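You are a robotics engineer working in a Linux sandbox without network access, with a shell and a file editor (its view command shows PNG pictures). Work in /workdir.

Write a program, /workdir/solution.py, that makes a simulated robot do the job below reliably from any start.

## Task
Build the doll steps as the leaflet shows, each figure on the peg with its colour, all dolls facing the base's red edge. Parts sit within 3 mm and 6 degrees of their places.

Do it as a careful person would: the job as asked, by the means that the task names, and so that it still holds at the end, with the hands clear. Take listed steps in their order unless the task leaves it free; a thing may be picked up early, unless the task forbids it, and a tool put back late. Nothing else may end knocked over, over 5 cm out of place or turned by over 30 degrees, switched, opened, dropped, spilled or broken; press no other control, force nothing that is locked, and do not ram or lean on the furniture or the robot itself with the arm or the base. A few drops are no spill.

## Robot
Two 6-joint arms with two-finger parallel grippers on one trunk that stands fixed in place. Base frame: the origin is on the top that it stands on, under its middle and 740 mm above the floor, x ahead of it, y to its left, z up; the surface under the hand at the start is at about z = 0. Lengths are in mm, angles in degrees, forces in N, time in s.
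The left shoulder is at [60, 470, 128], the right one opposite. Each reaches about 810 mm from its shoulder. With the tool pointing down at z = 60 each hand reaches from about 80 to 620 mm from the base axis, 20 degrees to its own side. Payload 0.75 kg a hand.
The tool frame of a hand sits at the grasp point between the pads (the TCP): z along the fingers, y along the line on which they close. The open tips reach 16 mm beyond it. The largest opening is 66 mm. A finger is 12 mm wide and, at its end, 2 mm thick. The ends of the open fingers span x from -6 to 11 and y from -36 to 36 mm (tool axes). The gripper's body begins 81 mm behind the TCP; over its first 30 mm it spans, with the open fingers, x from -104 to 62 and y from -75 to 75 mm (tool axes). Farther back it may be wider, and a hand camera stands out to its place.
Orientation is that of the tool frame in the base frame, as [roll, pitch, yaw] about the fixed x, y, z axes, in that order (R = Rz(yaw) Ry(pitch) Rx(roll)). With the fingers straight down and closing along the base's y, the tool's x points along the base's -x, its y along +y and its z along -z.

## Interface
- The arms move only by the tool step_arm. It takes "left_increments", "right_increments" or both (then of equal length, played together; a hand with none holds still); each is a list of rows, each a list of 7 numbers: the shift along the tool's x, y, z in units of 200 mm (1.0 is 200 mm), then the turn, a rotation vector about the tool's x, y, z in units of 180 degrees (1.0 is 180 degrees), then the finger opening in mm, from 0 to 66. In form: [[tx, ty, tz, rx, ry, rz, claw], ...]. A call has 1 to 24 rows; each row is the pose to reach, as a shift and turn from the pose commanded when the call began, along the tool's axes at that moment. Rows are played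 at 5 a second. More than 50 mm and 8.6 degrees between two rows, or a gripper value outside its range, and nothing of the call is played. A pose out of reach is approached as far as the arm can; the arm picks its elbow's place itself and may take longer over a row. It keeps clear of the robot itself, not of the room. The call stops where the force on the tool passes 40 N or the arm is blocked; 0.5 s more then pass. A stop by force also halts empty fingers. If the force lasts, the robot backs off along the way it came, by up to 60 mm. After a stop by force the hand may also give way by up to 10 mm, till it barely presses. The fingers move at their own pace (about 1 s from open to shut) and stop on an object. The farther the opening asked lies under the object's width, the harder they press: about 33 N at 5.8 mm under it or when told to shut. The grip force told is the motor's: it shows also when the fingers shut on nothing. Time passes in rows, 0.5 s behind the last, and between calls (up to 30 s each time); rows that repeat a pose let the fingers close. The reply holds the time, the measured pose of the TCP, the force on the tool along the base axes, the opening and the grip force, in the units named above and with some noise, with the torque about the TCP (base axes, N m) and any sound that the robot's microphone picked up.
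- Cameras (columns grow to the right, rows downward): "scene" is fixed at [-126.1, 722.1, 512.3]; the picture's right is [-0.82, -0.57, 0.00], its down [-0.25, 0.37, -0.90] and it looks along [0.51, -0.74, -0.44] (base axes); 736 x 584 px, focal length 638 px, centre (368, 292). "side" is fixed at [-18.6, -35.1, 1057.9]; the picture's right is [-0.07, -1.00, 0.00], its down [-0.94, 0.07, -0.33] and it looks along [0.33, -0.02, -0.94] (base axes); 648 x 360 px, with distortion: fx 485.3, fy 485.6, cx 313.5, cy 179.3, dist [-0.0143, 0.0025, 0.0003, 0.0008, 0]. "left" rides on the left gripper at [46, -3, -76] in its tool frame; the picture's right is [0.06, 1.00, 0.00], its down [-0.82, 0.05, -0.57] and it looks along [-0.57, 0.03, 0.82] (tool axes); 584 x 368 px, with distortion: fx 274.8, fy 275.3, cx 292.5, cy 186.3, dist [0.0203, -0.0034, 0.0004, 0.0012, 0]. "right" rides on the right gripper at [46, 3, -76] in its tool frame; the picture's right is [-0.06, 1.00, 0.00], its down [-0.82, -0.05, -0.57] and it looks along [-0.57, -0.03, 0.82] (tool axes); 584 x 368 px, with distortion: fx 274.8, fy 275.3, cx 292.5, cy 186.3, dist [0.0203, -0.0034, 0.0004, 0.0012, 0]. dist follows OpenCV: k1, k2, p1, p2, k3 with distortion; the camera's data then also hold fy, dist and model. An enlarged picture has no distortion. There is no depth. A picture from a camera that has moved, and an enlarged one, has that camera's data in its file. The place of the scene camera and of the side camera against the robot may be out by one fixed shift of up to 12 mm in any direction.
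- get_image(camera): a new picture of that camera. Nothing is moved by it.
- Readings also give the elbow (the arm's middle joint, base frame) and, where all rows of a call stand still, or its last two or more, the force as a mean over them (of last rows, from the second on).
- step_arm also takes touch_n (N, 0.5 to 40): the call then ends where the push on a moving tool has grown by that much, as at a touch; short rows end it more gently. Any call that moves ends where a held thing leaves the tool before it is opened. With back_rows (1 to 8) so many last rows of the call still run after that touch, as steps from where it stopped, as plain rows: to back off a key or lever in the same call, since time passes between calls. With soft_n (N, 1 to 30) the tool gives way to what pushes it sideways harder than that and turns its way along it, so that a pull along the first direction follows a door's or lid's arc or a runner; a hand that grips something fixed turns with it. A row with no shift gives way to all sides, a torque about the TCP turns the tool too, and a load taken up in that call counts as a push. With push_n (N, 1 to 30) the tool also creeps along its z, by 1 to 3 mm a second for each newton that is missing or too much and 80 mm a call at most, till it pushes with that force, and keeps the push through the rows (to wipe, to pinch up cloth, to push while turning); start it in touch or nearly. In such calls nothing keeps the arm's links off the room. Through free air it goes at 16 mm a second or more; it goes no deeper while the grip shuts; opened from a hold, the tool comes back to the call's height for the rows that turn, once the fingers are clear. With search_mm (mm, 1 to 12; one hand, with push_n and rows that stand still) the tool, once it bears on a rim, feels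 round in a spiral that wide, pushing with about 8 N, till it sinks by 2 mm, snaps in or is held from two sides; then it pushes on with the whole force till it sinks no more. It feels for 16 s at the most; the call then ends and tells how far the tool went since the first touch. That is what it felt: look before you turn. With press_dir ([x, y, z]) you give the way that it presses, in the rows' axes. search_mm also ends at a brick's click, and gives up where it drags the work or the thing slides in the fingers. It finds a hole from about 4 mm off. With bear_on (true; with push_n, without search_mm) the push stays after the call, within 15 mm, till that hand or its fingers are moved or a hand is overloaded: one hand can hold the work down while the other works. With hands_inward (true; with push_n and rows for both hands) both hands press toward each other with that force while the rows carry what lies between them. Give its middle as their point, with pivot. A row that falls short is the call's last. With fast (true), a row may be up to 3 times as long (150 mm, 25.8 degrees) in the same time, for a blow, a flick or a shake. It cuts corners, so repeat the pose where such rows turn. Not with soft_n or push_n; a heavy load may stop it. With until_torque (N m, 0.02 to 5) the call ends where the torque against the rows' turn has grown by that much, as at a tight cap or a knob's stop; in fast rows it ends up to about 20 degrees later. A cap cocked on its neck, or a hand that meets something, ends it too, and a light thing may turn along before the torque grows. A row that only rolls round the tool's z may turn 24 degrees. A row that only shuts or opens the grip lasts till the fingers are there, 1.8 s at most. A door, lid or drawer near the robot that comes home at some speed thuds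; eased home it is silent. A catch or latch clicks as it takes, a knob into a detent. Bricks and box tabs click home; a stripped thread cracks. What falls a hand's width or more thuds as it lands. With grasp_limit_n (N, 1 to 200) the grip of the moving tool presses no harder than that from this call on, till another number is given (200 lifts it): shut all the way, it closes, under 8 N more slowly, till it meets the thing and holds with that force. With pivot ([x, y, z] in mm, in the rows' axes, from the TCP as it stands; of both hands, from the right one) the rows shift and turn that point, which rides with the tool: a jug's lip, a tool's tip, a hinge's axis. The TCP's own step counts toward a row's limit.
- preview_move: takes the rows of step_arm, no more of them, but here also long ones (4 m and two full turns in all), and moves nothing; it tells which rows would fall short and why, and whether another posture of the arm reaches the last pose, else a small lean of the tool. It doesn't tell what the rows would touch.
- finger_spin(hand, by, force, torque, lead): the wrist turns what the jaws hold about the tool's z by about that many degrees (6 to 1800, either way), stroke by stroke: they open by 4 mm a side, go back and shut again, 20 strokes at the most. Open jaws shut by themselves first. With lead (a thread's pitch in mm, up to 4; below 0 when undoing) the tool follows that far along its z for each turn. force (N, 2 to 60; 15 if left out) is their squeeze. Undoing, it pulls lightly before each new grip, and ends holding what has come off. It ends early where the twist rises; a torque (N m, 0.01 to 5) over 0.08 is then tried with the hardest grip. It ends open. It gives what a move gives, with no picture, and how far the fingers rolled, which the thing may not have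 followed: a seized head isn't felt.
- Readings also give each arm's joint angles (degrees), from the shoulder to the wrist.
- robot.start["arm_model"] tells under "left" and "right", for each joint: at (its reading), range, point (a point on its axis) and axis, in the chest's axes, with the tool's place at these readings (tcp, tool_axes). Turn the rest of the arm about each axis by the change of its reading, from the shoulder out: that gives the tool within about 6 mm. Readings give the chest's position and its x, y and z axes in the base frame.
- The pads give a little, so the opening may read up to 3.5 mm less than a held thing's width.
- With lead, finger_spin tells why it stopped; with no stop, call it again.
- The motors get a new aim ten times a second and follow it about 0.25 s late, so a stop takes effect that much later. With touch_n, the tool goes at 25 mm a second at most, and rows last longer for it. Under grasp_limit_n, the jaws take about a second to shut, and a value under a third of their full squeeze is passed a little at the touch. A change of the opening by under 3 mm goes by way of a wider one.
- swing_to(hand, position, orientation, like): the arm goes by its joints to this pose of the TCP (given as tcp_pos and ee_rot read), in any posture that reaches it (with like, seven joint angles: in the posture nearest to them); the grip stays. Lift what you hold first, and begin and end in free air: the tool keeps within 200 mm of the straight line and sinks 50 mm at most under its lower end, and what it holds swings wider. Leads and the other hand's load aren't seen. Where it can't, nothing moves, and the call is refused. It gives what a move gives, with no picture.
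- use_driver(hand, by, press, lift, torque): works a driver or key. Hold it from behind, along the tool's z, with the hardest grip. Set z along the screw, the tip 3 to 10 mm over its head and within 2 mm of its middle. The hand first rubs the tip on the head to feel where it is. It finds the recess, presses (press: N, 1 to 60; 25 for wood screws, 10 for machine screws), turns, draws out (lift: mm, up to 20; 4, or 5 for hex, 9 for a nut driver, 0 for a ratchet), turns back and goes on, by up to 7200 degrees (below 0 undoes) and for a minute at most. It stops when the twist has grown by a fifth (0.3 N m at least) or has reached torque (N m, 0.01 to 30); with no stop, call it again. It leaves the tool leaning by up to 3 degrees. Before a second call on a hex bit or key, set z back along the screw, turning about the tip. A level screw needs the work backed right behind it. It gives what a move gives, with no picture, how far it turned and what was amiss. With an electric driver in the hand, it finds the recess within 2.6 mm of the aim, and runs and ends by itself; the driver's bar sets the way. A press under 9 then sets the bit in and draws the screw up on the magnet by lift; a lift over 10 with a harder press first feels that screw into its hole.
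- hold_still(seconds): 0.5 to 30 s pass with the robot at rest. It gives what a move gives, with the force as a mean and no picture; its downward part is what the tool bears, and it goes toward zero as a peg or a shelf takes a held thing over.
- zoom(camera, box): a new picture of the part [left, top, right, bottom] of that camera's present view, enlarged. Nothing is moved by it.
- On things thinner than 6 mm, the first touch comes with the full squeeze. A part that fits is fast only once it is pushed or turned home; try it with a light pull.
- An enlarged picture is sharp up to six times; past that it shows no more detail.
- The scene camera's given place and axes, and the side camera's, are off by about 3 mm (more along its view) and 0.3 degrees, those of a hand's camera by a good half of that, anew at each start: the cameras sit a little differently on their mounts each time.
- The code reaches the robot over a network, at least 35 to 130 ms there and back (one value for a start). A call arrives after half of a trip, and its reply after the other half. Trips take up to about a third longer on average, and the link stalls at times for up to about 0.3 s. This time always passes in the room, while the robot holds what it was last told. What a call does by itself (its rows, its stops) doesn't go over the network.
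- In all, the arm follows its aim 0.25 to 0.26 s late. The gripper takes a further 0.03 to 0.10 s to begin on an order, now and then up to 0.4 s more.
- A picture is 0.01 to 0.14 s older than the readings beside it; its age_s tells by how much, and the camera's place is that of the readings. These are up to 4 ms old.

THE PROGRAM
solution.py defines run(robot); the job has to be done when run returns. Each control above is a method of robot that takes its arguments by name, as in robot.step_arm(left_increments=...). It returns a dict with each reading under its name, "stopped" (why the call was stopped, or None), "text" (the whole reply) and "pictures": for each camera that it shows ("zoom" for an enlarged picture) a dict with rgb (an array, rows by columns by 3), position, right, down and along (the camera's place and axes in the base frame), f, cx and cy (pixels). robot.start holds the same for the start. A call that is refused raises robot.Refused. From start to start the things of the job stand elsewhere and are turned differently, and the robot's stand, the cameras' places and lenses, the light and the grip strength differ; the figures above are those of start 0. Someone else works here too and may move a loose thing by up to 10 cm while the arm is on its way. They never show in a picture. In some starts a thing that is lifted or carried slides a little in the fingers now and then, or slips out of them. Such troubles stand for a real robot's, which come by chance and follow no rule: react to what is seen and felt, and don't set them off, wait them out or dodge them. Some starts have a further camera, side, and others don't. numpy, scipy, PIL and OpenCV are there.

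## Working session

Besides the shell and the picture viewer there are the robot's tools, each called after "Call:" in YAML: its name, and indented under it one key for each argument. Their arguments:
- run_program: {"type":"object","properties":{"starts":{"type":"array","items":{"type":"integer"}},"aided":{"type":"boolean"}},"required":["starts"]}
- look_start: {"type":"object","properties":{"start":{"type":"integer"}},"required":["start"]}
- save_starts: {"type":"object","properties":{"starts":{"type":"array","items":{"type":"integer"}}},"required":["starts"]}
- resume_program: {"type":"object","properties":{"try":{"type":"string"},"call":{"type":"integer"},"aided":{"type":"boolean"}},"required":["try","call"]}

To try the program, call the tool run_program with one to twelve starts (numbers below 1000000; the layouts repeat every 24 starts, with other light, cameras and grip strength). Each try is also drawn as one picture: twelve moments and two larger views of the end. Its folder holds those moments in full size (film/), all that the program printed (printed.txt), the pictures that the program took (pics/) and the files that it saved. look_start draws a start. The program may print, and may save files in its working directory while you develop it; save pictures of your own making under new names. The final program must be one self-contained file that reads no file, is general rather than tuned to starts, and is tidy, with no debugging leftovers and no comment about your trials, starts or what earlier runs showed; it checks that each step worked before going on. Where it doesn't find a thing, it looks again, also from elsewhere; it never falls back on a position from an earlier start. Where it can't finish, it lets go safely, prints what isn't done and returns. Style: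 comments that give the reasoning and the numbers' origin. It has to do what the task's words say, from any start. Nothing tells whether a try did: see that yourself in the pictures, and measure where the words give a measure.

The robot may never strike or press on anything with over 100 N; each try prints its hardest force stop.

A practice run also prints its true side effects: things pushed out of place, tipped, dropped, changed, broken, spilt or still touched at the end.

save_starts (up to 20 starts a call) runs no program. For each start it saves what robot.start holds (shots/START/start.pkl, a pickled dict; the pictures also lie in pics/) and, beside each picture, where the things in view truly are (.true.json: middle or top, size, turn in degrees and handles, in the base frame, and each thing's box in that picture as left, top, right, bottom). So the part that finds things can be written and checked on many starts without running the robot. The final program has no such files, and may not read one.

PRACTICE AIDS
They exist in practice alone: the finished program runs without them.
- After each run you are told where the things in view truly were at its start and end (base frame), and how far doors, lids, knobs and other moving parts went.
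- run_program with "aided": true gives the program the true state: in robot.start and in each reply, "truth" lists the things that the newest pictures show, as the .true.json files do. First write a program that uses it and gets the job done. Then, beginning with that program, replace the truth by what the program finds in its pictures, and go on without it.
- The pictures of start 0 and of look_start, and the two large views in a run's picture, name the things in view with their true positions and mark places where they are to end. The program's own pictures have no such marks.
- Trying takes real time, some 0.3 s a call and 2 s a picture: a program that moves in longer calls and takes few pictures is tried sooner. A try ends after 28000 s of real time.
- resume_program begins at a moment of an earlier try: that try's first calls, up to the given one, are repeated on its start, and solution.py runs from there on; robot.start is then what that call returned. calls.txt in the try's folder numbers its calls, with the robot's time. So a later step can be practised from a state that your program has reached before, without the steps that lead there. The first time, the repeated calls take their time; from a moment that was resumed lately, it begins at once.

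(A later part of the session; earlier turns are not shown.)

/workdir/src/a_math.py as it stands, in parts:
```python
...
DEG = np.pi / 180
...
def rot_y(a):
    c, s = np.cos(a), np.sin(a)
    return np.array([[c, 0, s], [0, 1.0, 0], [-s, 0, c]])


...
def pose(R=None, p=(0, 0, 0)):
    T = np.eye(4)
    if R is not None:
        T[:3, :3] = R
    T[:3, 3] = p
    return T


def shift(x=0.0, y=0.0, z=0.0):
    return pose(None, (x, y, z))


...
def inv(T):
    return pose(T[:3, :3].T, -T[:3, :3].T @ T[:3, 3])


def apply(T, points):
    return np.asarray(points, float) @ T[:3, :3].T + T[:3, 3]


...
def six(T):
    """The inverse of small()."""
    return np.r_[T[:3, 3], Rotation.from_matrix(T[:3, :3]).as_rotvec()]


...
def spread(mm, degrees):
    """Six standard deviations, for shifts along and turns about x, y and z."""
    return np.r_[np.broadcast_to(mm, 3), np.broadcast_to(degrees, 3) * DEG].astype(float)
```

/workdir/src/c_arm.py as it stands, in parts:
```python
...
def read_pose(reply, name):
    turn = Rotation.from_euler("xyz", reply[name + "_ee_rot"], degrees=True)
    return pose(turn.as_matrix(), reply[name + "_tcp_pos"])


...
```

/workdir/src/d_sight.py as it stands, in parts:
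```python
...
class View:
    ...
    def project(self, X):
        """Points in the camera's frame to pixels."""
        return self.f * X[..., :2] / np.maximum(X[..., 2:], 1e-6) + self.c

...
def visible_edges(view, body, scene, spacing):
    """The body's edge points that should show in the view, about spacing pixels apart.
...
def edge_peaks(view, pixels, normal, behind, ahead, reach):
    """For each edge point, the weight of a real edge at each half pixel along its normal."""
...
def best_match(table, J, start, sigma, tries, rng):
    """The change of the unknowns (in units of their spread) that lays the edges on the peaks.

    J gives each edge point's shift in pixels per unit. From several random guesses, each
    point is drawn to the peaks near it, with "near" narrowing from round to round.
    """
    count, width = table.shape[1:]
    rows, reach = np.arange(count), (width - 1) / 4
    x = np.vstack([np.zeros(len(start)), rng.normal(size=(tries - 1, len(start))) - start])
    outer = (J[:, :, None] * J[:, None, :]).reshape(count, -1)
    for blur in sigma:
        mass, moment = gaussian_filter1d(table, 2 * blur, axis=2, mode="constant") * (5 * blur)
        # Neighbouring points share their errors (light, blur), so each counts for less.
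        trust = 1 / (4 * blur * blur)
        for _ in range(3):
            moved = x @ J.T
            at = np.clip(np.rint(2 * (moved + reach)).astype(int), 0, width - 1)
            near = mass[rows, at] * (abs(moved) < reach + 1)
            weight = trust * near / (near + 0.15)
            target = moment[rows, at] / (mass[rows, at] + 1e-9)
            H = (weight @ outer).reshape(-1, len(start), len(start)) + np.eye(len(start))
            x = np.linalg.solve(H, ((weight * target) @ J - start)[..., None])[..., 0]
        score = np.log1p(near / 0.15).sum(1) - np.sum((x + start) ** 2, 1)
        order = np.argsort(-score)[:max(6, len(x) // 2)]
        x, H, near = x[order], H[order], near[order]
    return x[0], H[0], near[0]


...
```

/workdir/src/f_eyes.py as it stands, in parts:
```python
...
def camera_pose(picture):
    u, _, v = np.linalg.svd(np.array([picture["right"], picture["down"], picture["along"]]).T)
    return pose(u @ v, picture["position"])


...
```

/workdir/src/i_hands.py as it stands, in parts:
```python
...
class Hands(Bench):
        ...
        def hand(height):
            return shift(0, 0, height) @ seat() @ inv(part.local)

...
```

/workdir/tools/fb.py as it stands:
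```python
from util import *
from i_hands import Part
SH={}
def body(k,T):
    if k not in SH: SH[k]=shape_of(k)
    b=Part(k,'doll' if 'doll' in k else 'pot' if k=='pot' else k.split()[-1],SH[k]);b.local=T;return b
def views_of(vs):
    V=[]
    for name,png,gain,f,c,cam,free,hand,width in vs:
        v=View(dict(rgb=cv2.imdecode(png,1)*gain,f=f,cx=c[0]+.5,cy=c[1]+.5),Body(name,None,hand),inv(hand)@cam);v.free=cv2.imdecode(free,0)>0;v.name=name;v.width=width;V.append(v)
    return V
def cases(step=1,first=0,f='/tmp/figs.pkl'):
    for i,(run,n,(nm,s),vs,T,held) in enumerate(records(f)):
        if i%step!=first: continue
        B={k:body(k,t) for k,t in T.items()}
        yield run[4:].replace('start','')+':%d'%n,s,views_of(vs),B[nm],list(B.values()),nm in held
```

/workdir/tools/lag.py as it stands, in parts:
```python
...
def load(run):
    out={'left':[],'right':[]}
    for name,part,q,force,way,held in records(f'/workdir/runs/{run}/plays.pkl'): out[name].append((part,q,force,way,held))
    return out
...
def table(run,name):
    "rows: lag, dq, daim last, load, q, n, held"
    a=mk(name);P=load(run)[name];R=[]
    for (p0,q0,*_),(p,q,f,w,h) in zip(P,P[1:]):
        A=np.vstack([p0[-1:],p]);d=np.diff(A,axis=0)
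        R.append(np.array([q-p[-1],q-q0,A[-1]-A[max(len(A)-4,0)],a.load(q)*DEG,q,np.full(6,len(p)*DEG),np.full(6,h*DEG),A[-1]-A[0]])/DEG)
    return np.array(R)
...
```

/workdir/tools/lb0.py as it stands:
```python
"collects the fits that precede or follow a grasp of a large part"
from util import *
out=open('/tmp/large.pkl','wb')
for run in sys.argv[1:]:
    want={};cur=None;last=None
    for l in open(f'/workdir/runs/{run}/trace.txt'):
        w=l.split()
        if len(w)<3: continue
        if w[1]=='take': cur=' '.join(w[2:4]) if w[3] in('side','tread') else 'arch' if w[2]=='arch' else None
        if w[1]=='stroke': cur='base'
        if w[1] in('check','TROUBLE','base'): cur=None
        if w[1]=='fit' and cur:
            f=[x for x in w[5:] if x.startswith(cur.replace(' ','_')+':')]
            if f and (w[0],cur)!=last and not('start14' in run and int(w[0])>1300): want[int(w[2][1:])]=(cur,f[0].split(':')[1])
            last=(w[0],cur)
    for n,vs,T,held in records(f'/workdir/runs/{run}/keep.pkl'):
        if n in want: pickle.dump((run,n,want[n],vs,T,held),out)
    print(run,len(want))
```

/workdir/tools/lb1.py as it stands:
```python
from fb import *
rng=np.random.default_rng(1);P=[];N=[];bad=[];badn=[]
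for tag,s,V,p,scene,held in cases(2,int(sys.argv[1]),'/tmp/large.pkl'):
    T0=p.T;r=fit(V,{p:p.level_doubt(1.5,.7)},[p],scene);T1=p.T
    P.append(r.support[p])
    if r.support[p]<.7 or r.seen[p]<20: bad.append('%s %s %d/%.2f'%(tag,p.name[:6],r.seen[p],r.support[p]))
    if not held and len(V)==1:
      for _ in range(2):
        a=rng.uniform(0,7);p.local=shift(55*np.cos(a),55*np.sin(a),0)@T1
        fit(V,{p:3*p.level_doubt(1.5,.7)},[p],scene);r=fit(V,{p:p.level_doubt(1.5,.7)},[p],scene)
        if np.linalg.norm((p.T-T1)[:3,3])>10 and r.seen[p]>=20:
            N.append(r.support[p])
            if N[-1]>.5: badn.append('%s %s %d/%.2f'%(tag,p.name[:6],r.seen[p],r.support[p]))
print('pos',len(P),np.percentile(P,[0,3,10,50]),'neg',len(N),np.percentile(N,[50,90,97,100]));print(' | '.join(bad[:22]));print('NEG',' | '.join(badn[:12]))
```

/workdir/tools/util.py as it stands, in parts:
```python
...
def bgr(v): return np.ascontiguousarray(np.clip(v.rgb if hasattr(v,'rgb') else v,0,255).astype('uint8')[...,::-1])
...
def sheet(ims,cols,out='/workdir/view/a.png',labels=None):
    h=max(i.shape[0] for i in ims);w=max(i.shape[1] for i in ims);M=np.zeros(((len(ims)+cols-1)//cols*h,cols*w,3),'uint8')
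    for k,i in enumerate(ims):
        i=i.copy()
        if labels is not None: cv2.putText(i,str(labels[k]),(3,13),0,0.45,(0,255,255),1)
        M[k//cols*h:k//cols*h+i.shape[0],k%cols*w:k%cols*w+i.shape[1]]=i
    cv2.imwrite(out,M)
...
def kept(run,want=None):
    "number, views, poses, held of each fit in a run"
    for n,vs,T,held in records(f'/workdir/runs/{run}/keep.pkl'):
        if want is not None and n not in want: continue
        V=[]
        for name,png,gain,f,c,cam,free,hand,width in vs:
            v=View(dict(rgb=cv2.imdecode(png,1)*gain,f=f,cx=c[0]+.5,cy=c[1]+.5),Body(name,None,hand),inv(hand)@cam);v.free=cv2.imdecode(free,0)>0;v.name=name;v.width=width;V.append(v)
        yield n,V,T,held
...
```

```bash
cd /workdir/tools; export OMP_NUM_THREADS=1 FL=0.1 SG=0.13; python3 lb0.py 015_start0 015_start5 015_start14 015_start18
for v in "0.1 0.13" "0.25 0.2"; do set -- $v; export FL=$1 SG=$2; echo == $v; (python3 lb1.py 0 > /tmp/o0 & python3 lb1.py 1 > /tmp/o1; wait); cat /tmp/o0 /tmp/o1; done
```

```text
015_start0 17
015_start5 66
015_start14 67
015_start18 90
== 0.1 0.13
pos 120 [0.15 0.65 0.77 0.94] neg 62 [0.04 0.26 0.49 0.56]
0:45 base 119/0.15 | 14:240 arch 108/0.22 | 14:248 arch 205/0.67 | 14:258 arch 100/0.26 | 14:262 arch 269/0.67 | 14:266 arch 253/0.63
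NEG 5:77 yellow 336/0.56 | 5:77 yellow 336/0.56
pos 120 [0.25 0.64 0.76 0.94] neg 64 [0.06 0.34 0.53 0.58]
5:52 first  70/0.59 | 14:249 arch 160/0.49 | 14:263 arch 265/0.68 | 14:265 arch 253/0.62 | 14:268 arch 247/0.65 | 18:84 first  174/0.25
NEG 5:76 yellow 240/0.54 | 18:101 green  354/0.58 | 18:143 red tr 474/0.53
== 0.25 0.2
pos 120 [0.18 0.67 0.79 0.96] neg 62 [0.1  0.38 0.54 0.88]
0:45 base 119/0.18 | 14:240 arch 108/0.22 | 14:248 arch 205/0.68 | 14:258 arch 100/0.29 | 14:266 arch 253/0.65
NEG 5:77 yellow 338/0.88 | 18:102 green  677/0.86
pos 120 [0.26 0.68 0.8  0.96] neg 64 [0.11 0.4  0.83 0.93]
5:52 first  72/0.57 | 14:249 arch 161/0.50 | 14:265 arch 253/0.64 | 18:84 first  174/0.26
NEG 5:76 yellow 240/0.91 | 18:101 green  354/0.93 | 18:143 red tr 474/0.82
```

```bash
cd /workdir/tools; export OMP_NUM_THREADS=1 FL=0.1 SG=0.13; cat > lb2.py <<'EOF'
from fb import *
run=sys.argv[1];name=sys.argv[2];ims=[];lab=[]
for n,V,T,held in kept(run,set(map(int,sys.argv[3:]))):
    B={k:body(k,t) for k,t in T.items() if k not in('tray','leaflet')};p=B[name];scene=list(B.values())
    for v in V:
        pts,px,nrm,b,a=visible_edges(v,p,scene,6)
        if not len(pts): continue
        t=edge_peaks(v,px,nrm,b,a,3)[0];near=gaussian_filter1d(t,1.6,axis=1,mode='constant')[:,t.shape[1]//2]*4
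        I=cv2.resize(bgr(v),None,fx=2,fy=2,interpolation=cv2.INTER_CUBIC)
        for u,k in zip(px,near): cv2.circle(I,tuple(np.rint(u*2+.5).astype(int)),2,(255,255,0) if k>.15 else (255,0,255),-1)
        lo,hi=px.min(0),px.max(0);m=(lo+hi)/2;h=max(hi-lo)*.55;k=460/(4*h)
        ims.append(cv2.warpAffine(I,np.array([[k,0,230-k*2*m[0]],[0,k,230-k*2*m[1]]]),(460,460),flags=cv2.INTER_AREA));lab.append('%d %d %.2f'%(n,len(px),np.mean(near>.15)))
sheet(ims,3,labels=lab)
EOF
python3 lb2.py 015_start14 arch 227 228 231 262
```

```text
(no output)
```

View /workdir/view/a.png

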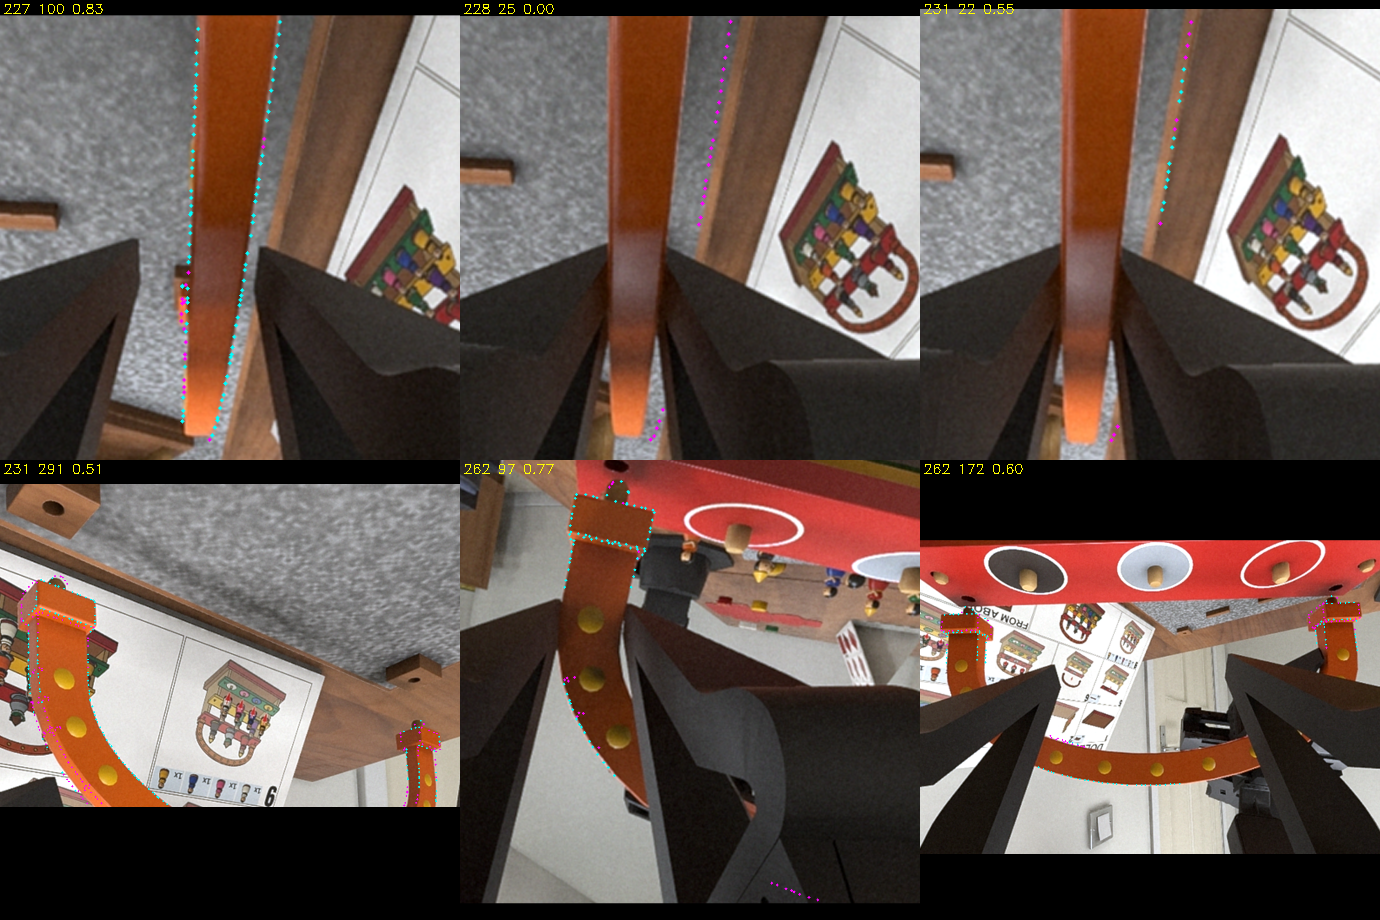

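```bash
cd /workdir/tools; export OMP_NUM_THREADS=1 FL=0.1 SG=0.13; python3 - <<'EOF'
from fb import *
for n,V,T,held in kept('015_start14',{226,227,228,229,230,231}):
    v=V[0];H=v.hand.T
    print(n,held,'hand in arch',six(inv(T['arch']@pose(rot_y(158*DEG),(0,0,94)))@H)/spread(1,1),'arch in tray',six(inv(T['tray'])@T['arch'])/spread(1,1),v.width)
    if n==228:
        p=body('arch',T['arch']);I=bgr(v);I[~v.free]//=2
        X=apply(inv(v.camera)@p.T,p.shape.points);px=v.project(X[X[:,2]>15])
        for u in px: 
            if abs(u).max()<2000: cv2.circle(I,tuple(np.rint(u).astype(int).tolist()),1,(255,255,0),-1)
        cv2.imwrite('../view/a.png',I)
EOF
```

```text
226 [] hand in arch [ -1.06  -1.22 -55.16  -0.21   0.23   0.12] arch in tray [-293.98  143.68   29.      0.      0.     -0.5 ] 24.0
227 [] hand in arch [ 0.21  0.8  -1.1  -0.33  0.12  0.38] arch in tray [-294.15  143.29   29.      0.      0.     -0.34] 24.0
228 ['arch'] hand in arch [ 0.05 -0.   -0.48 -0.4  -0.17  0.29] arch in tray [-295.28  142.68   58.33   -0.59    0.52   -0.53] 7.0
229 ['arch'] hand in arch [ 0.05 -0.   -0.48 -0.4  -0.17  0.29] arch in tray [-295.23  143.03   58.41   -0.63    0.56   -0.57] 7.0
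230 ['arch'] hand in arch [ 0.05 -0.   -0.48 -0.4  -0.17  0.29] arch in tray [-295.17  142.82   58.17   -0.71    0.6    -0.54] 7.0
231 ['arch'] hand in arch [-1.34 -0.9  -1.83 -1.01 -0.24  1.08] arch in tray [-297.18  145.57   58.8    -0.8     0.3     0.47] 7.0
```

View /workdir/view/a.png

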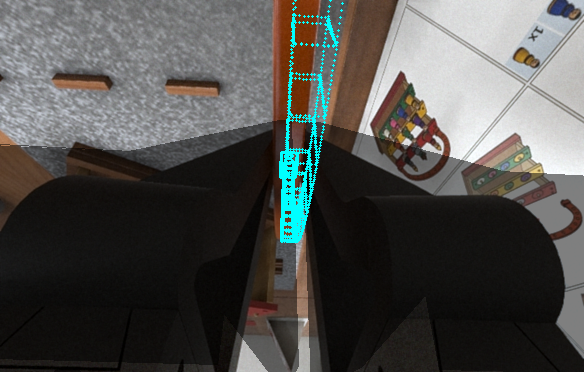

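```bash
cd /workdir/tools; export OMP_NUM_THREADS=1 FL=0.1 SG=0.13; cat > mt0.py <<'EOF'
from util import *
D={}
for d in sorted(glob.glob('/workdir/runs/011_start*')):
    log=pickle.load(open(d+'/log.pkl','rb'));st=pickle.load(open(d+'/start.pkl','rb'))
    if not D: print(type(log[0]),log[0].keys() if isinstance(log[0],dict) else [type(x) for x in log[0]])
    D[d]=1;break
EOF
python3 mt0.py; sed -n 1,30p fakerobot.py; sed -n 1,25p ts.py
```

```text
<class 'dict'> dict_keys(['hand', 'p', 'r', 'aim', 'q', 'errors', 'tag', 'tool', 'mount', 'width', 'other'])
"kinematic stand-in to catch plain errors offline"
from util import *
class Kin:
    def __init__(s,n):
        s.start=pickle.load(open(f'/workdir/shots/{n%24}/start.pkl','rb'));s.r=dict(s.start);s.r['stopped']=None;s.rows=0;s.calls=0
        s.A={h:Arm(s,h) for h in('left','right')}
    def put(s,h,T):
        s.cmd=getattr(s,'cmd',{});s.cmd[h]=T;a=s.A[h];T=a.links(a.joints(T)+SAG)[2]
        s.r[h+'_tcp_pos']=T[:3,3];s.r[h+'_ee_rot']=Rotation.from_matrix(T[:3,:3]).as_euler('xyz',degrees=True);return s.r
    def swing_to(s,hand,position,orientation): return s.put(hand,pose(Rotation.from_euler('xyz',orientation,degrees=True).as_matrix(),position))
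    def step_arm(s,**k):
        (h,rows),=k.items();h=h.split('_')[0];s.rows+=len(rows);s.calls+=1
        s.r[h+'_grip_width']=rows[-1][6] or s.want
        return s.put(h,s.cmd[h]@small(np.array(rows[-1][:6])*np.repeat([200,np.pi],3)))
    def zoom(s,camera,box): return dict(pictures=dict(zoom=dict(rgb=np.full((372,584,3),100,'uint8'),f=280.,cx=293.,cy=188.)))
"offline test of take_stock on the recorded surveys"
from replay import *
from j_search import *
import j_search
def stock(n,verbose=False):
    log=pickle.load(open(f'/workdir/runs/011_start{n}/log.pkl','rb'))
    W=Search(Fake(pickle.load(open(f'/workdir/runs/011_start{n}/start.pkl','rb'))))
    V=[W.still(getview(W.eyes,s)) for s in log[:12]];L=[]
    j_search.TRACE=lambda *a:L.append(a)
    t=time.time();W.take_stock(V);t=time.time()-t
    tray,B=true_bodies(n);M=tray.T@inv(W.tray.T)
    print(n,'%.0fs'%t,*[g.round(2) for g in W.eyes.gain.values()],'tray',six(inv(tray.T)@W.tray.T)[[0,1,5]]/[1,1,DEG],'found',np.array([a[2].found for a in L if a[0]=='fit']))
    lf=[b for b in W.things if b.name=='leaflet'][0]
    print('  leaflet',six(lf.local)/spread(1,1),[a[1] for a in L if a[0]=='leaflet'][0].astype(int))
    S={a[1]:a for a in L if a[0]=='found'};o=[]
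    for p in [W.base,*W.figures.values()]:
        b=B['toy water pot' if p.name=='pot' else p.name];tr=getattr(b,'truth',None);true=np.array(tr['centre']) if tr else apply(b.T,b.shape.centre)
        e=apply(M@p.T,p.shape.centre)-true
        o.append('%s %.1f/%.2f e%.0f%s%s'%(p.name.split()[0],S[p.name][4],S[p.name][4]/(S[p.name][5]+1e-9),np.linalg.norm(e),' t%.0f/%.0f'%(S[p.name][3],tr['tilt']) if tr and (tr['tilt'] or S[p.name][3]>1) else '' if tr else ' y%.1f'%(yaw_of(inv(b.T)@M@p.T)/DEG),'' if p in W.things else ' LOST'))
    print('  ',' | '.join(o),[k for k in S if k in RACKS])
    return W,V
if __name__=='__main__':
    for n in map(int,sys.argv[1:]): W,V=stock(n)
    sheet([overlay(v,W.things,1,3) for v in V],3,labels=range(12))
```

```bash
cd /workdir/tools; export OMP_NUM_THREADS=1 FL=0.1 SG=0.13; cat > mt0.py <<'EOF'
"stacks of the survey pictures for each start and camera"
from util import *
D={}
for d in sorted(glob.glob('/workdir/runs/011_start*')):
    log=pickle.load(open(d+'/log.pkl','rb'))[:12];st=pickle.load(open(d+'/start.pkl','rb'))
    for h in('left','right'):
        L=[s for s in log if s['hand']==h];p=L[0]['p']
        D[d[-2:],h]=([cv2.imdecode(s['p']['rgb'],1) if np.asarray(s['p']['rgb']).ndim<3 else s['p']['rgb'] for s in L],p['f'],p['cx'],p['cy'],inv(read_pose(st,h))@camera_pose(st['pictures'][h]),L[0]['width'])
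pickle.dump(D,open('/tmp/stacks.pkl','wb'))
ims=[];lab=[]
for k,(S,f,cx,cy,M,w) in D.items():
    I=np.max(S,0);print(k,len(S),round(f,1),round(cx,1),round(cy,1),M[:3,3],w)
    I=cv2.resize(bgr(I)[80:200,150:430],None,fx=2.5,fy=2.5,interpolation=cv2.INTER_CUBIC)
    for s in(-1,1):
        for x,y,z in((11,33,16),(-6,33,16),(11,35,16)):
            X=apply(inv(M),(x,s*y,z));u=(f*X[:2]/X[2]+[cx,cy]-[150,80])*2.5
            cv2.circle(I,tuple(np.rint(u).astype(int).tolist()),2,(255,255,0),-1)
    ims.append(I);lab.append(k)
sheet(ims[:6],2,labels=lab)
EOF
python3 mt0.py | head -6
```

```text
('24', 'left') 5 279.8 293.4 187.9 [ 46.77  -3.06 -75.86] 66.1
('24', 'right') 7 279.8 293.4 187.9 [ 46.61   3.78 -75.71] 66.1
('26', 'left') 5 279.8 293.4 187.9 [ 46.52  -3.12 -75.87] 65.9
('26', 'right') 7 279.8 293.4 187.9 [ 46.18   3.2  -75.77] 65.9
('29', 'left') 5 279.8 293.4 187.9 [ 46.29  -2.66 -76.15] 66.0
('29', 'right') 7 279.8 293.4 187.9 [ 47.18   2.4  -75.63] 66.0
```

View /workdir/view/a.png

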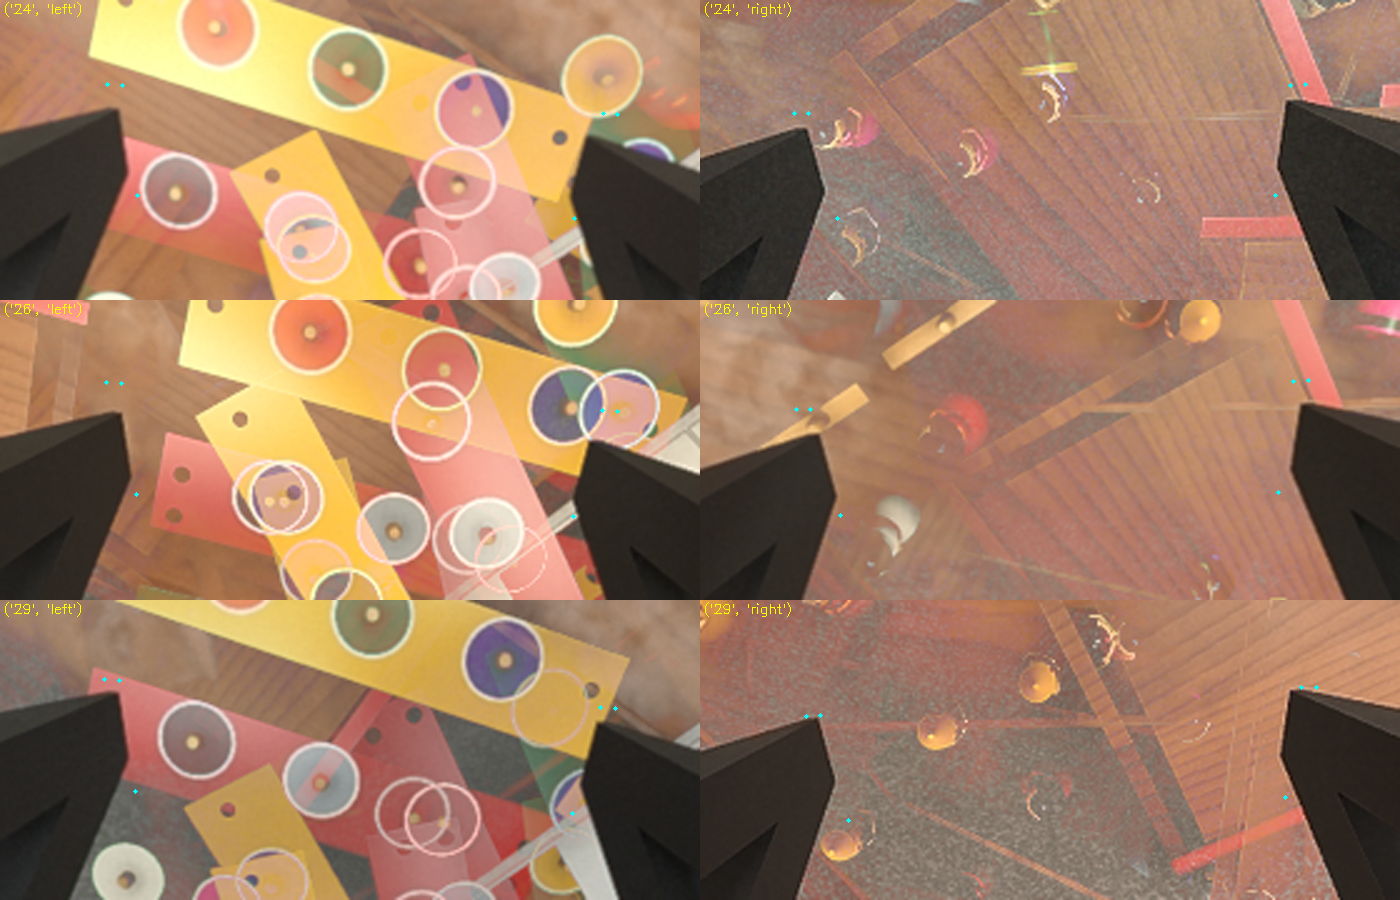

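```bash
cd /workdir/tools; export OMP_NUM_THREADS=1 FL=0.1 SG=0.13; cat > mt1.py <<'EOF'
from util import *
from scipy.optimize import least_squares
from scipy.ndimage import distance_transform_edt as edt, map_coordinates
D=pickle.load(open('/tmp/stacks.pkl','rb'));K=list(D);F={}
for k,(S,f,cx,cy,M,w) in D.items():
    g=np.max(S,(0,3)).astype('uint8');t,_=cv2.threshold(np.minimum(g[90:220,150:430],150),0,255,cv2.THRESH_OTSU)
    lit=g>t;F[k]=gaussian_filter(edt(lit)-edt(~lit),1)
def pts(g,w):
    xa,xb,xi,yo=g;C=np.array([(31,yo,-48),(xa,2,16),(xa,0,16),(xb,0,16),(xi,0,-55)])
    P=np.vstack([np.linspace(a,b,100)[i] for a,b,i in((C[1],C[0],slice(2,32,3)),(C[2],C[3],slice(10,91,9)),(C[3],C[4],slice(2,42,4)))])+[0,w/2,0]
    return np.vstack([P,P*[1,-1,1]])
def res(k,g,t):
    S,f,cx,cy,M,w=D[k];X=apply(inv(shift(*t)@M),pts(g,w));u=f*X[:,:2]/X[:,2:]+[cx-.5,cy-.5]
    return map_coordinates(F[k],u.T[::-1],order=1)
r=least_squares(lambda x:np.concatenate([np.r_[res(k,x[:4],x[4+3*i:7+3*i]),.1*x[4+3*i:7+3*i]] for i,k in enumerate(K)]),np.r_[9,-3.5,-14,22,np.zeros(3*len(K))],loss='soft_l1',diff_step=None,x_scale=1.0,jac='3-point')
print(r.x[:4]);T=r.x[4:].reshape(-1,3);print(T.mean(0),T.std(0))
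for i,k in enumerate(K): print(k,T[i],np.std(res(k,r.x[:4],T[i])).round(2),abs(res(k,r.x[:4],T[i])).max().round(1))
EOF
python3 mt1.py
```

```text
[12.18  2.46 -9.79  7.35]
[ 3.87 -0.25 -0.24] [1.08 1.1  1.3 ]
('24', 'left') [ 5.22  1.16 -0.56] 0.36 1.1
('24', 'right') [3.36 0.35 0.62] 0.29 0.7
('26', 'left') [ 5.76  0.6  -0.04] 0.59 2.7
('26', 'right') [ 4.16 -1.05  1.91] 0.61 1.5
('29', 'left') [3.06 0.16 0.54] 0.59 1.3
('29', 'right') [ 2.46  0.83 -1.52] 0.41 0.8
('31', 'left') [ 2.92 -0.94 -0.18] 0.33 0.9
('31', 'right') [ 4.77 -0.75 -0.04] 0.86 1.5
('32', 'left') [2.01 1.09 2.72] 0.43 1.0
('32', 'right') [ 4.33 -0.97 -3.02] 0.34 0.7
('37', 'left') [ 4.96 -0.43 -0.8 ] 0.7 1.1
('37', 'right') [ 2.65 -1.39 -1.01] 0.29 0.6
('38', 'left') [ 3.04  0.02 -0.39] 0.42 1.1
('38', 'right') [ 3.82 -1.25 -1.58] 0.21 0.5
('45', 'left') [4.5  1.35 0.07] 0.6 1.9
('45', 'right') [ 4.91 -2.79 -0.59] 0.26 0.6
```

```bash
cd /workdir/tools; export OMP_NUM_THREADS=1 FL=0.1 SG=0.13; cat >> mt1.py <<'EOF'
def sh(x): T=x[4:].reshape(-1,3);return T-T.mean(0)
r=least_squares(lambda x:np.concatenate([res(k,x[:4],sh(x)[i]) for i,k in enumerate(K)]),np.r_[8.3,-1.4,-13.7,15,(T-T.mean(0)).ravel()],loss='soft_l1',x_scale=1.0,jac='3-point')
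g=r.x[:4];print('zero mean',g,sh(r.x).std(0))
for i,k in enumerate(K):
    s=least_squares(lambda t:res(k,g,t),np.zeros(3),loss='soft_l1');print(k,sh(r.x)[i],s.x,np.std(s.fun).round(2))
EOF
python3 mt1.py | sed -n '/zero/,$p'
```

```text
zero mean [  8.38  -1.46 -13.77  -7.03] [1.04 1.11 1.29]
('24', 'left') [ 1.34  1.39 -0.47] [ 1.34  1.17 -0.51] 0.38
('24', 'right') [-0.49  0.54  0.73] [-0.48  0.35  0.69] 0.29
('26', 'left') [1.87 0.93 0.14] [1.88 0.6  0.03] 0.66
('26', 'right') [ 0.36 -0.84  1.97] [ 0.34 -1.04  2.  ] 0.62
('29', 'left') [-0.82  0.38  0.74] [-0.76  0.15  0.62] 0.5
('29', 'right') [-1.38  1.04 -1.39] [-1.37  0.83 -1.41] 0.45
('31', 'left') [-0.97 -0.68  0.27] [-0.91 -0.93 -0.09] 0.41
('31', 'right') [ 0.91 -0.45  0.03] [ 0.89 -0.75  0.07] 0.88
('32', 'left') [-1.74  1.34  2.91] [-1.77  1.1   2.85] 0.55
('32', 'right') [ 0.45 -0.78 -2.85] [ 0.47 -0.98 -2.94] 0.41
('37', 'left') [0.87 0.03 0.22] [ 1.1  -0.43 -0.7 ] 0.77
('37', 'right') [-1.17 -1.17 -0.84] [-1.17 -1.39 -0.9 ] 0.36
('38', 'left') [-0.82  0.28 -0.  ] [-0.77  0.02 -0.3 ] 0.51
('38', 'right') [-0.04 -1.05 -1.42] [-0.03 -1.26 -1.51] 0.3
('45', 'left') [0.6  1.6  0.24] [0.61 1.34 0.13] 0.6
('45', 'right') [ 1.02 -2.56 -0.27] [ 1.08 -2.79 -0.5 ] 0.29
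```

```bash
cd /workdir/tools; export OMP_NUM_THREADS=1 FL=0.1 SG=0.13; sed -i 's/(31,yo,-48)/(yo,22,-48)/; s/8.3,-1.4,-13.7,15,/8.3,-1.4,-13.7,28,/' mt1.py; python3 mt1.py | sed -n '/zero/,$p'
```

```text
zero mean [  8.39  -1.47 -13.77  23.36] [1.09 1.11 1.28]
('24', 'left') [ 1.43  1.39 -0.34] [ 1.43  1.16 -0.4 ] 0.45
('24', 'right') [-0.48  0.56  0.75] [-0.46  0.36  0.71] 0.26
('26', 'left') [1.99 0.9  0.14] [1.96 0.6  0.1 ] 0.54
('26', 'right') [ 0.34 -0.83  1.96] [ 0.31 -1.04  1.97] 0.6
('29', 'left') [-0.89  0.42  0.8 ] [-0.81  0.16  0.63] 0.53
('29', 'right') [-1.4   1.06 -1.39] [-1.4   0.83 -1.43] 0.35
('31', 'left') [-1.   -0.71  0.21] [-0.93 -0.94 -0.09] 0.34
('31', 'right') [ 0.93 -0.45  0.05] [ 0.89 -0.75  0.12] 0.87
('32', 'left') [-1.86  1.31  2.84] [-1.85  1.09  2.79] 0.43
('32', 'right') [ 0.46 -0.77 -2.84] [ 0.47 -0.97 -2.93] 0.33
('37', 'left') [ 0.92 -0.03  0.08] [ 1.11 -0.43 -0.68] 0.69
('37', 'right') [-1.21 -1.16 -0.87] [-1.21 -1.38 -0.93] 0.3
('38', 'left') [-0.86  0.28 -0.06] [-0.82  0.02 -0.33] 0.44
('38', 'right') [-0.05 -1.04 -1.37] [-0.03 -1.25 -1.5 ] 0.26
('45', 'left') [0.68 1.62 0.29] [0.68 1.34 0.19] 0.59
('45', 'right') [ 1.01 -2.55 -0.26] [ 1.06 -2.79 -0.5 ] 0.31
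```

```bash
cd /workdir/tools; export OMP_NUM_THREADS=1 FL=0.1 SG=0.13; cat > lag3.py <<'EOF'
from lag import *
RR=[]
for run in sys.argv[1:]:
  for name in ('right','left'):
    R=table(run,name)[:330];RR.append(R)
def rob(A,y):
    x=np.linalg.lstsq(A,y,rcond=None)[0]
    for _ in range(8):
        w=1/(1+((y-A@x)/.3)**2)**.5;x=np.linalg.lstsq(A*w[:,None],y*w,rcond=None)[0]
    return x,1.48*np.median(abs(y-A@x))
R=np.vstack(RR)
for j in range(6):
  for d in(-1,1):
    for lo,hi in((1,1),(2,8),(9,24)):
      m=(R[:,1,j]*d>.1)&(R[:,2,j]*d>0)&(R[:,5,j]>=lo-.1)&(R[:,5,j]<=hi+.1)&(R[:,6,j]<2)
      A=np.c_[np.ones(m.sum()),R[m,3,j]];x,s=rob(A,R[m,0,j])
      print('q%d dir %+d rows %d-%d n%4d'%(j,d,lo,hi,m.sum()),x.round(3),'mad %.2f'%s,'mean load %.1f -> %.2f'%(R[m,3,j].mean(),x@A.mean(0)),end=' || ' if hi<24 else '\n')
for k,R in enumerate(RR):
    o=[]
    for j in(1,2):
      for d in(-1,1):
        m=(R[:,1,j]*d>.1)&(R[:,2,j]*d>0)&(R[:,5,j]>=2);o.append(np.median(R[m,0,j]/R[m,3,j]))
    print(k,len(R),np.array(o))
EOF
python3 lag3.py 015_start0 015_start5 015_start14 015_start18 | sed 's/  */ /g'
```

```text
q0 dir -1 rows 1-1 n 57 [0.13 0. ] mad 0.15 mean load 0.0 -> 0.13 || q0 dir -1 rows 2-8 n 255 [0.11 0. ] mad 0.16 mean load 0.0 -> 0.11 || q0 dir -1 rows 9-24 n 187 [0.1 0. ] mad 0.15 mean load 0.0 -> 0.10
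q0 dir +1 rows 1-1 n 72 [-0.17 0. ] mad 0.12 mean load 0.0 -> -0.16 || q0 dir +1 rows 2-8 n 206 [-0.16 0. ] mad 0.17 mean load 0.0 -> -0.16 || q0 dir +1 rows 9-24 n 156 [-0.15 0. ] mad 0.20 mean load 0.0 -> -0.15
q1 dir -1 rows 1-1 n 92 [0.26 0.23] mad 0.24 mean load 7.3 -> 1.94 || q1 dir -1 rows 2-8 n 286 [0.36 0.2 ] mad 0.20 mean load 5.1 -> 1.39 || q1 dir -1 rows 9-24 n 147 [0.34 0.21] mad 0.16 mean load 3.0 -> 0.99
q1 dir +1 rows 1-1 n 59 [-0.15 0.06] mad 0.17 mean load 6.4 -> 0.20 || q1 dir +1 rows 2-8 n 332 [-0.15 0.05] mad 0.17 mean load 5.5 -> 0.15 || q1 dir +1 rows 9-24 n 196 [-0.16 0.06] mad 0.22 mean load 6.4 -> 0.24
q2 dir -1 rows 1-1 n 173 [-0.26 0.31] mad 0.30 mean load 3.8 -> 0.94 || q2 dir -1 rows 2-8 n 244 [0.29 0.17] mad 0.22 mean load 3.6 -> 0.89 || q2 dir -1 rows 9-24 n 137 [0.39 0.14] mad 0.35 mean load 3.5 -> 0.89
q2 dir +1 rows 1-1 n 165 [-1.26 0.37] mad 0.27 mean load 3.7 -> 0.11 || q2 dir +1 rows 2-8 n 351 [ 0.28 -0.08] mad 0.23 mean load 3.6 -> 0.01 || q2 dir +1 rows 9-24 n 197 [ 0.03 -0.03] mad 0.23 mean load 3.6 -> -0.08
q3 dir -1 rows 1-1 n 104 [0.04 1.1 ] mad 0.20 mean load 0.1 -> 0.09 || q3 dir -1 rows 2-8 n 289 [0.15 0.56] mad 0.23 mean load 0.0 -> 0.16 || q3 dir -1 rows 9-24 n 165 [0.19 0.72] mad 0.18 mean load 0.1 -> 0.24
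q3 dir +1 rows 1-1 n 86 [0.08 0.39] mad 0.15 mean load 0.2 -> 0.15 || q3 dir +1 rows 2-8 n 255 [-0.09 0.52] mad 0.19 mean load -0.0 -> -0.11 || q3 dir +1 rows 9-24 n 175 [-0.08 1. ] mad 0.16 mean load -0.1 -> -0.21
q4 dir -1 rows 1-1 n 124 [-0.03 0.09] mad 0.23 mean load 0.3 -> -0.01 || q4 dir -1 rows 2-8 n 352 [0.21 0.18] mad 0.27 mean load 0.2 -> 0.24 || q4 dir -1 rows 9-24 n 201 [0.21 0.3 ] mad 0.27 mean load 0.1 -> 0.24
q4 dir +1 rows 1-1 n 110 [ 0.38 -1.22] mad 0.41 mean load 0.3 -> 0.05 || q4 dir +1 rows 2-8 n 264 [-0.15 0.33] mad 0.24 mean load 0.1 -> -0.12 || q4 dir +1 rows 9-24 n 113 [-0.12 0.4 ] mad 0.26 mean load -0.0 -> -0.13
q5 dir -1 rows 1-1 n 107 [-0.13 5.36] mad 0.22 mean load -0.0 -> -0.14 || q5 dir -1 rows 2-8 n 298 [0.11 6.36] mad 0.28 mean load 0.0 -> 0.11 || q5 dir -1 rows 9-24 n 181 [0.18 8.96] mad 0.27 mean load 0.0 -> 0.18
q5 dir +1 rows 1-1 n 111 [-0.1 29.4] mad 0.28 mean load -0.0 -> -0.18 || q5 dir +1 rows 2-8 n 261 [-0.17 10.82] mad 0.30 mean load 0.0 -> -0.17 || q5 dir +1 rows 9-24 n 179 [-0.22 3.31] mad 0.29 mean load -0.0 -> -0.22
0 116 [0.27 0.03 0.26 0.03]
1 13 [ 0.4 0.05 0.23 -0.05]
2 330 [0.26 0.02 0.25 0.01]
3 231 [ 0.34 0.04 0.23 -0.03]
4 330 [0.28 0.03 0.26 0.02]
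5 330 [ 0.32 0.04 0.24 -0.04]
6 330 [0.28 0.03 0.26 0.01]
7 330 [ 0.35 0.05 0.2 -0.06]
```

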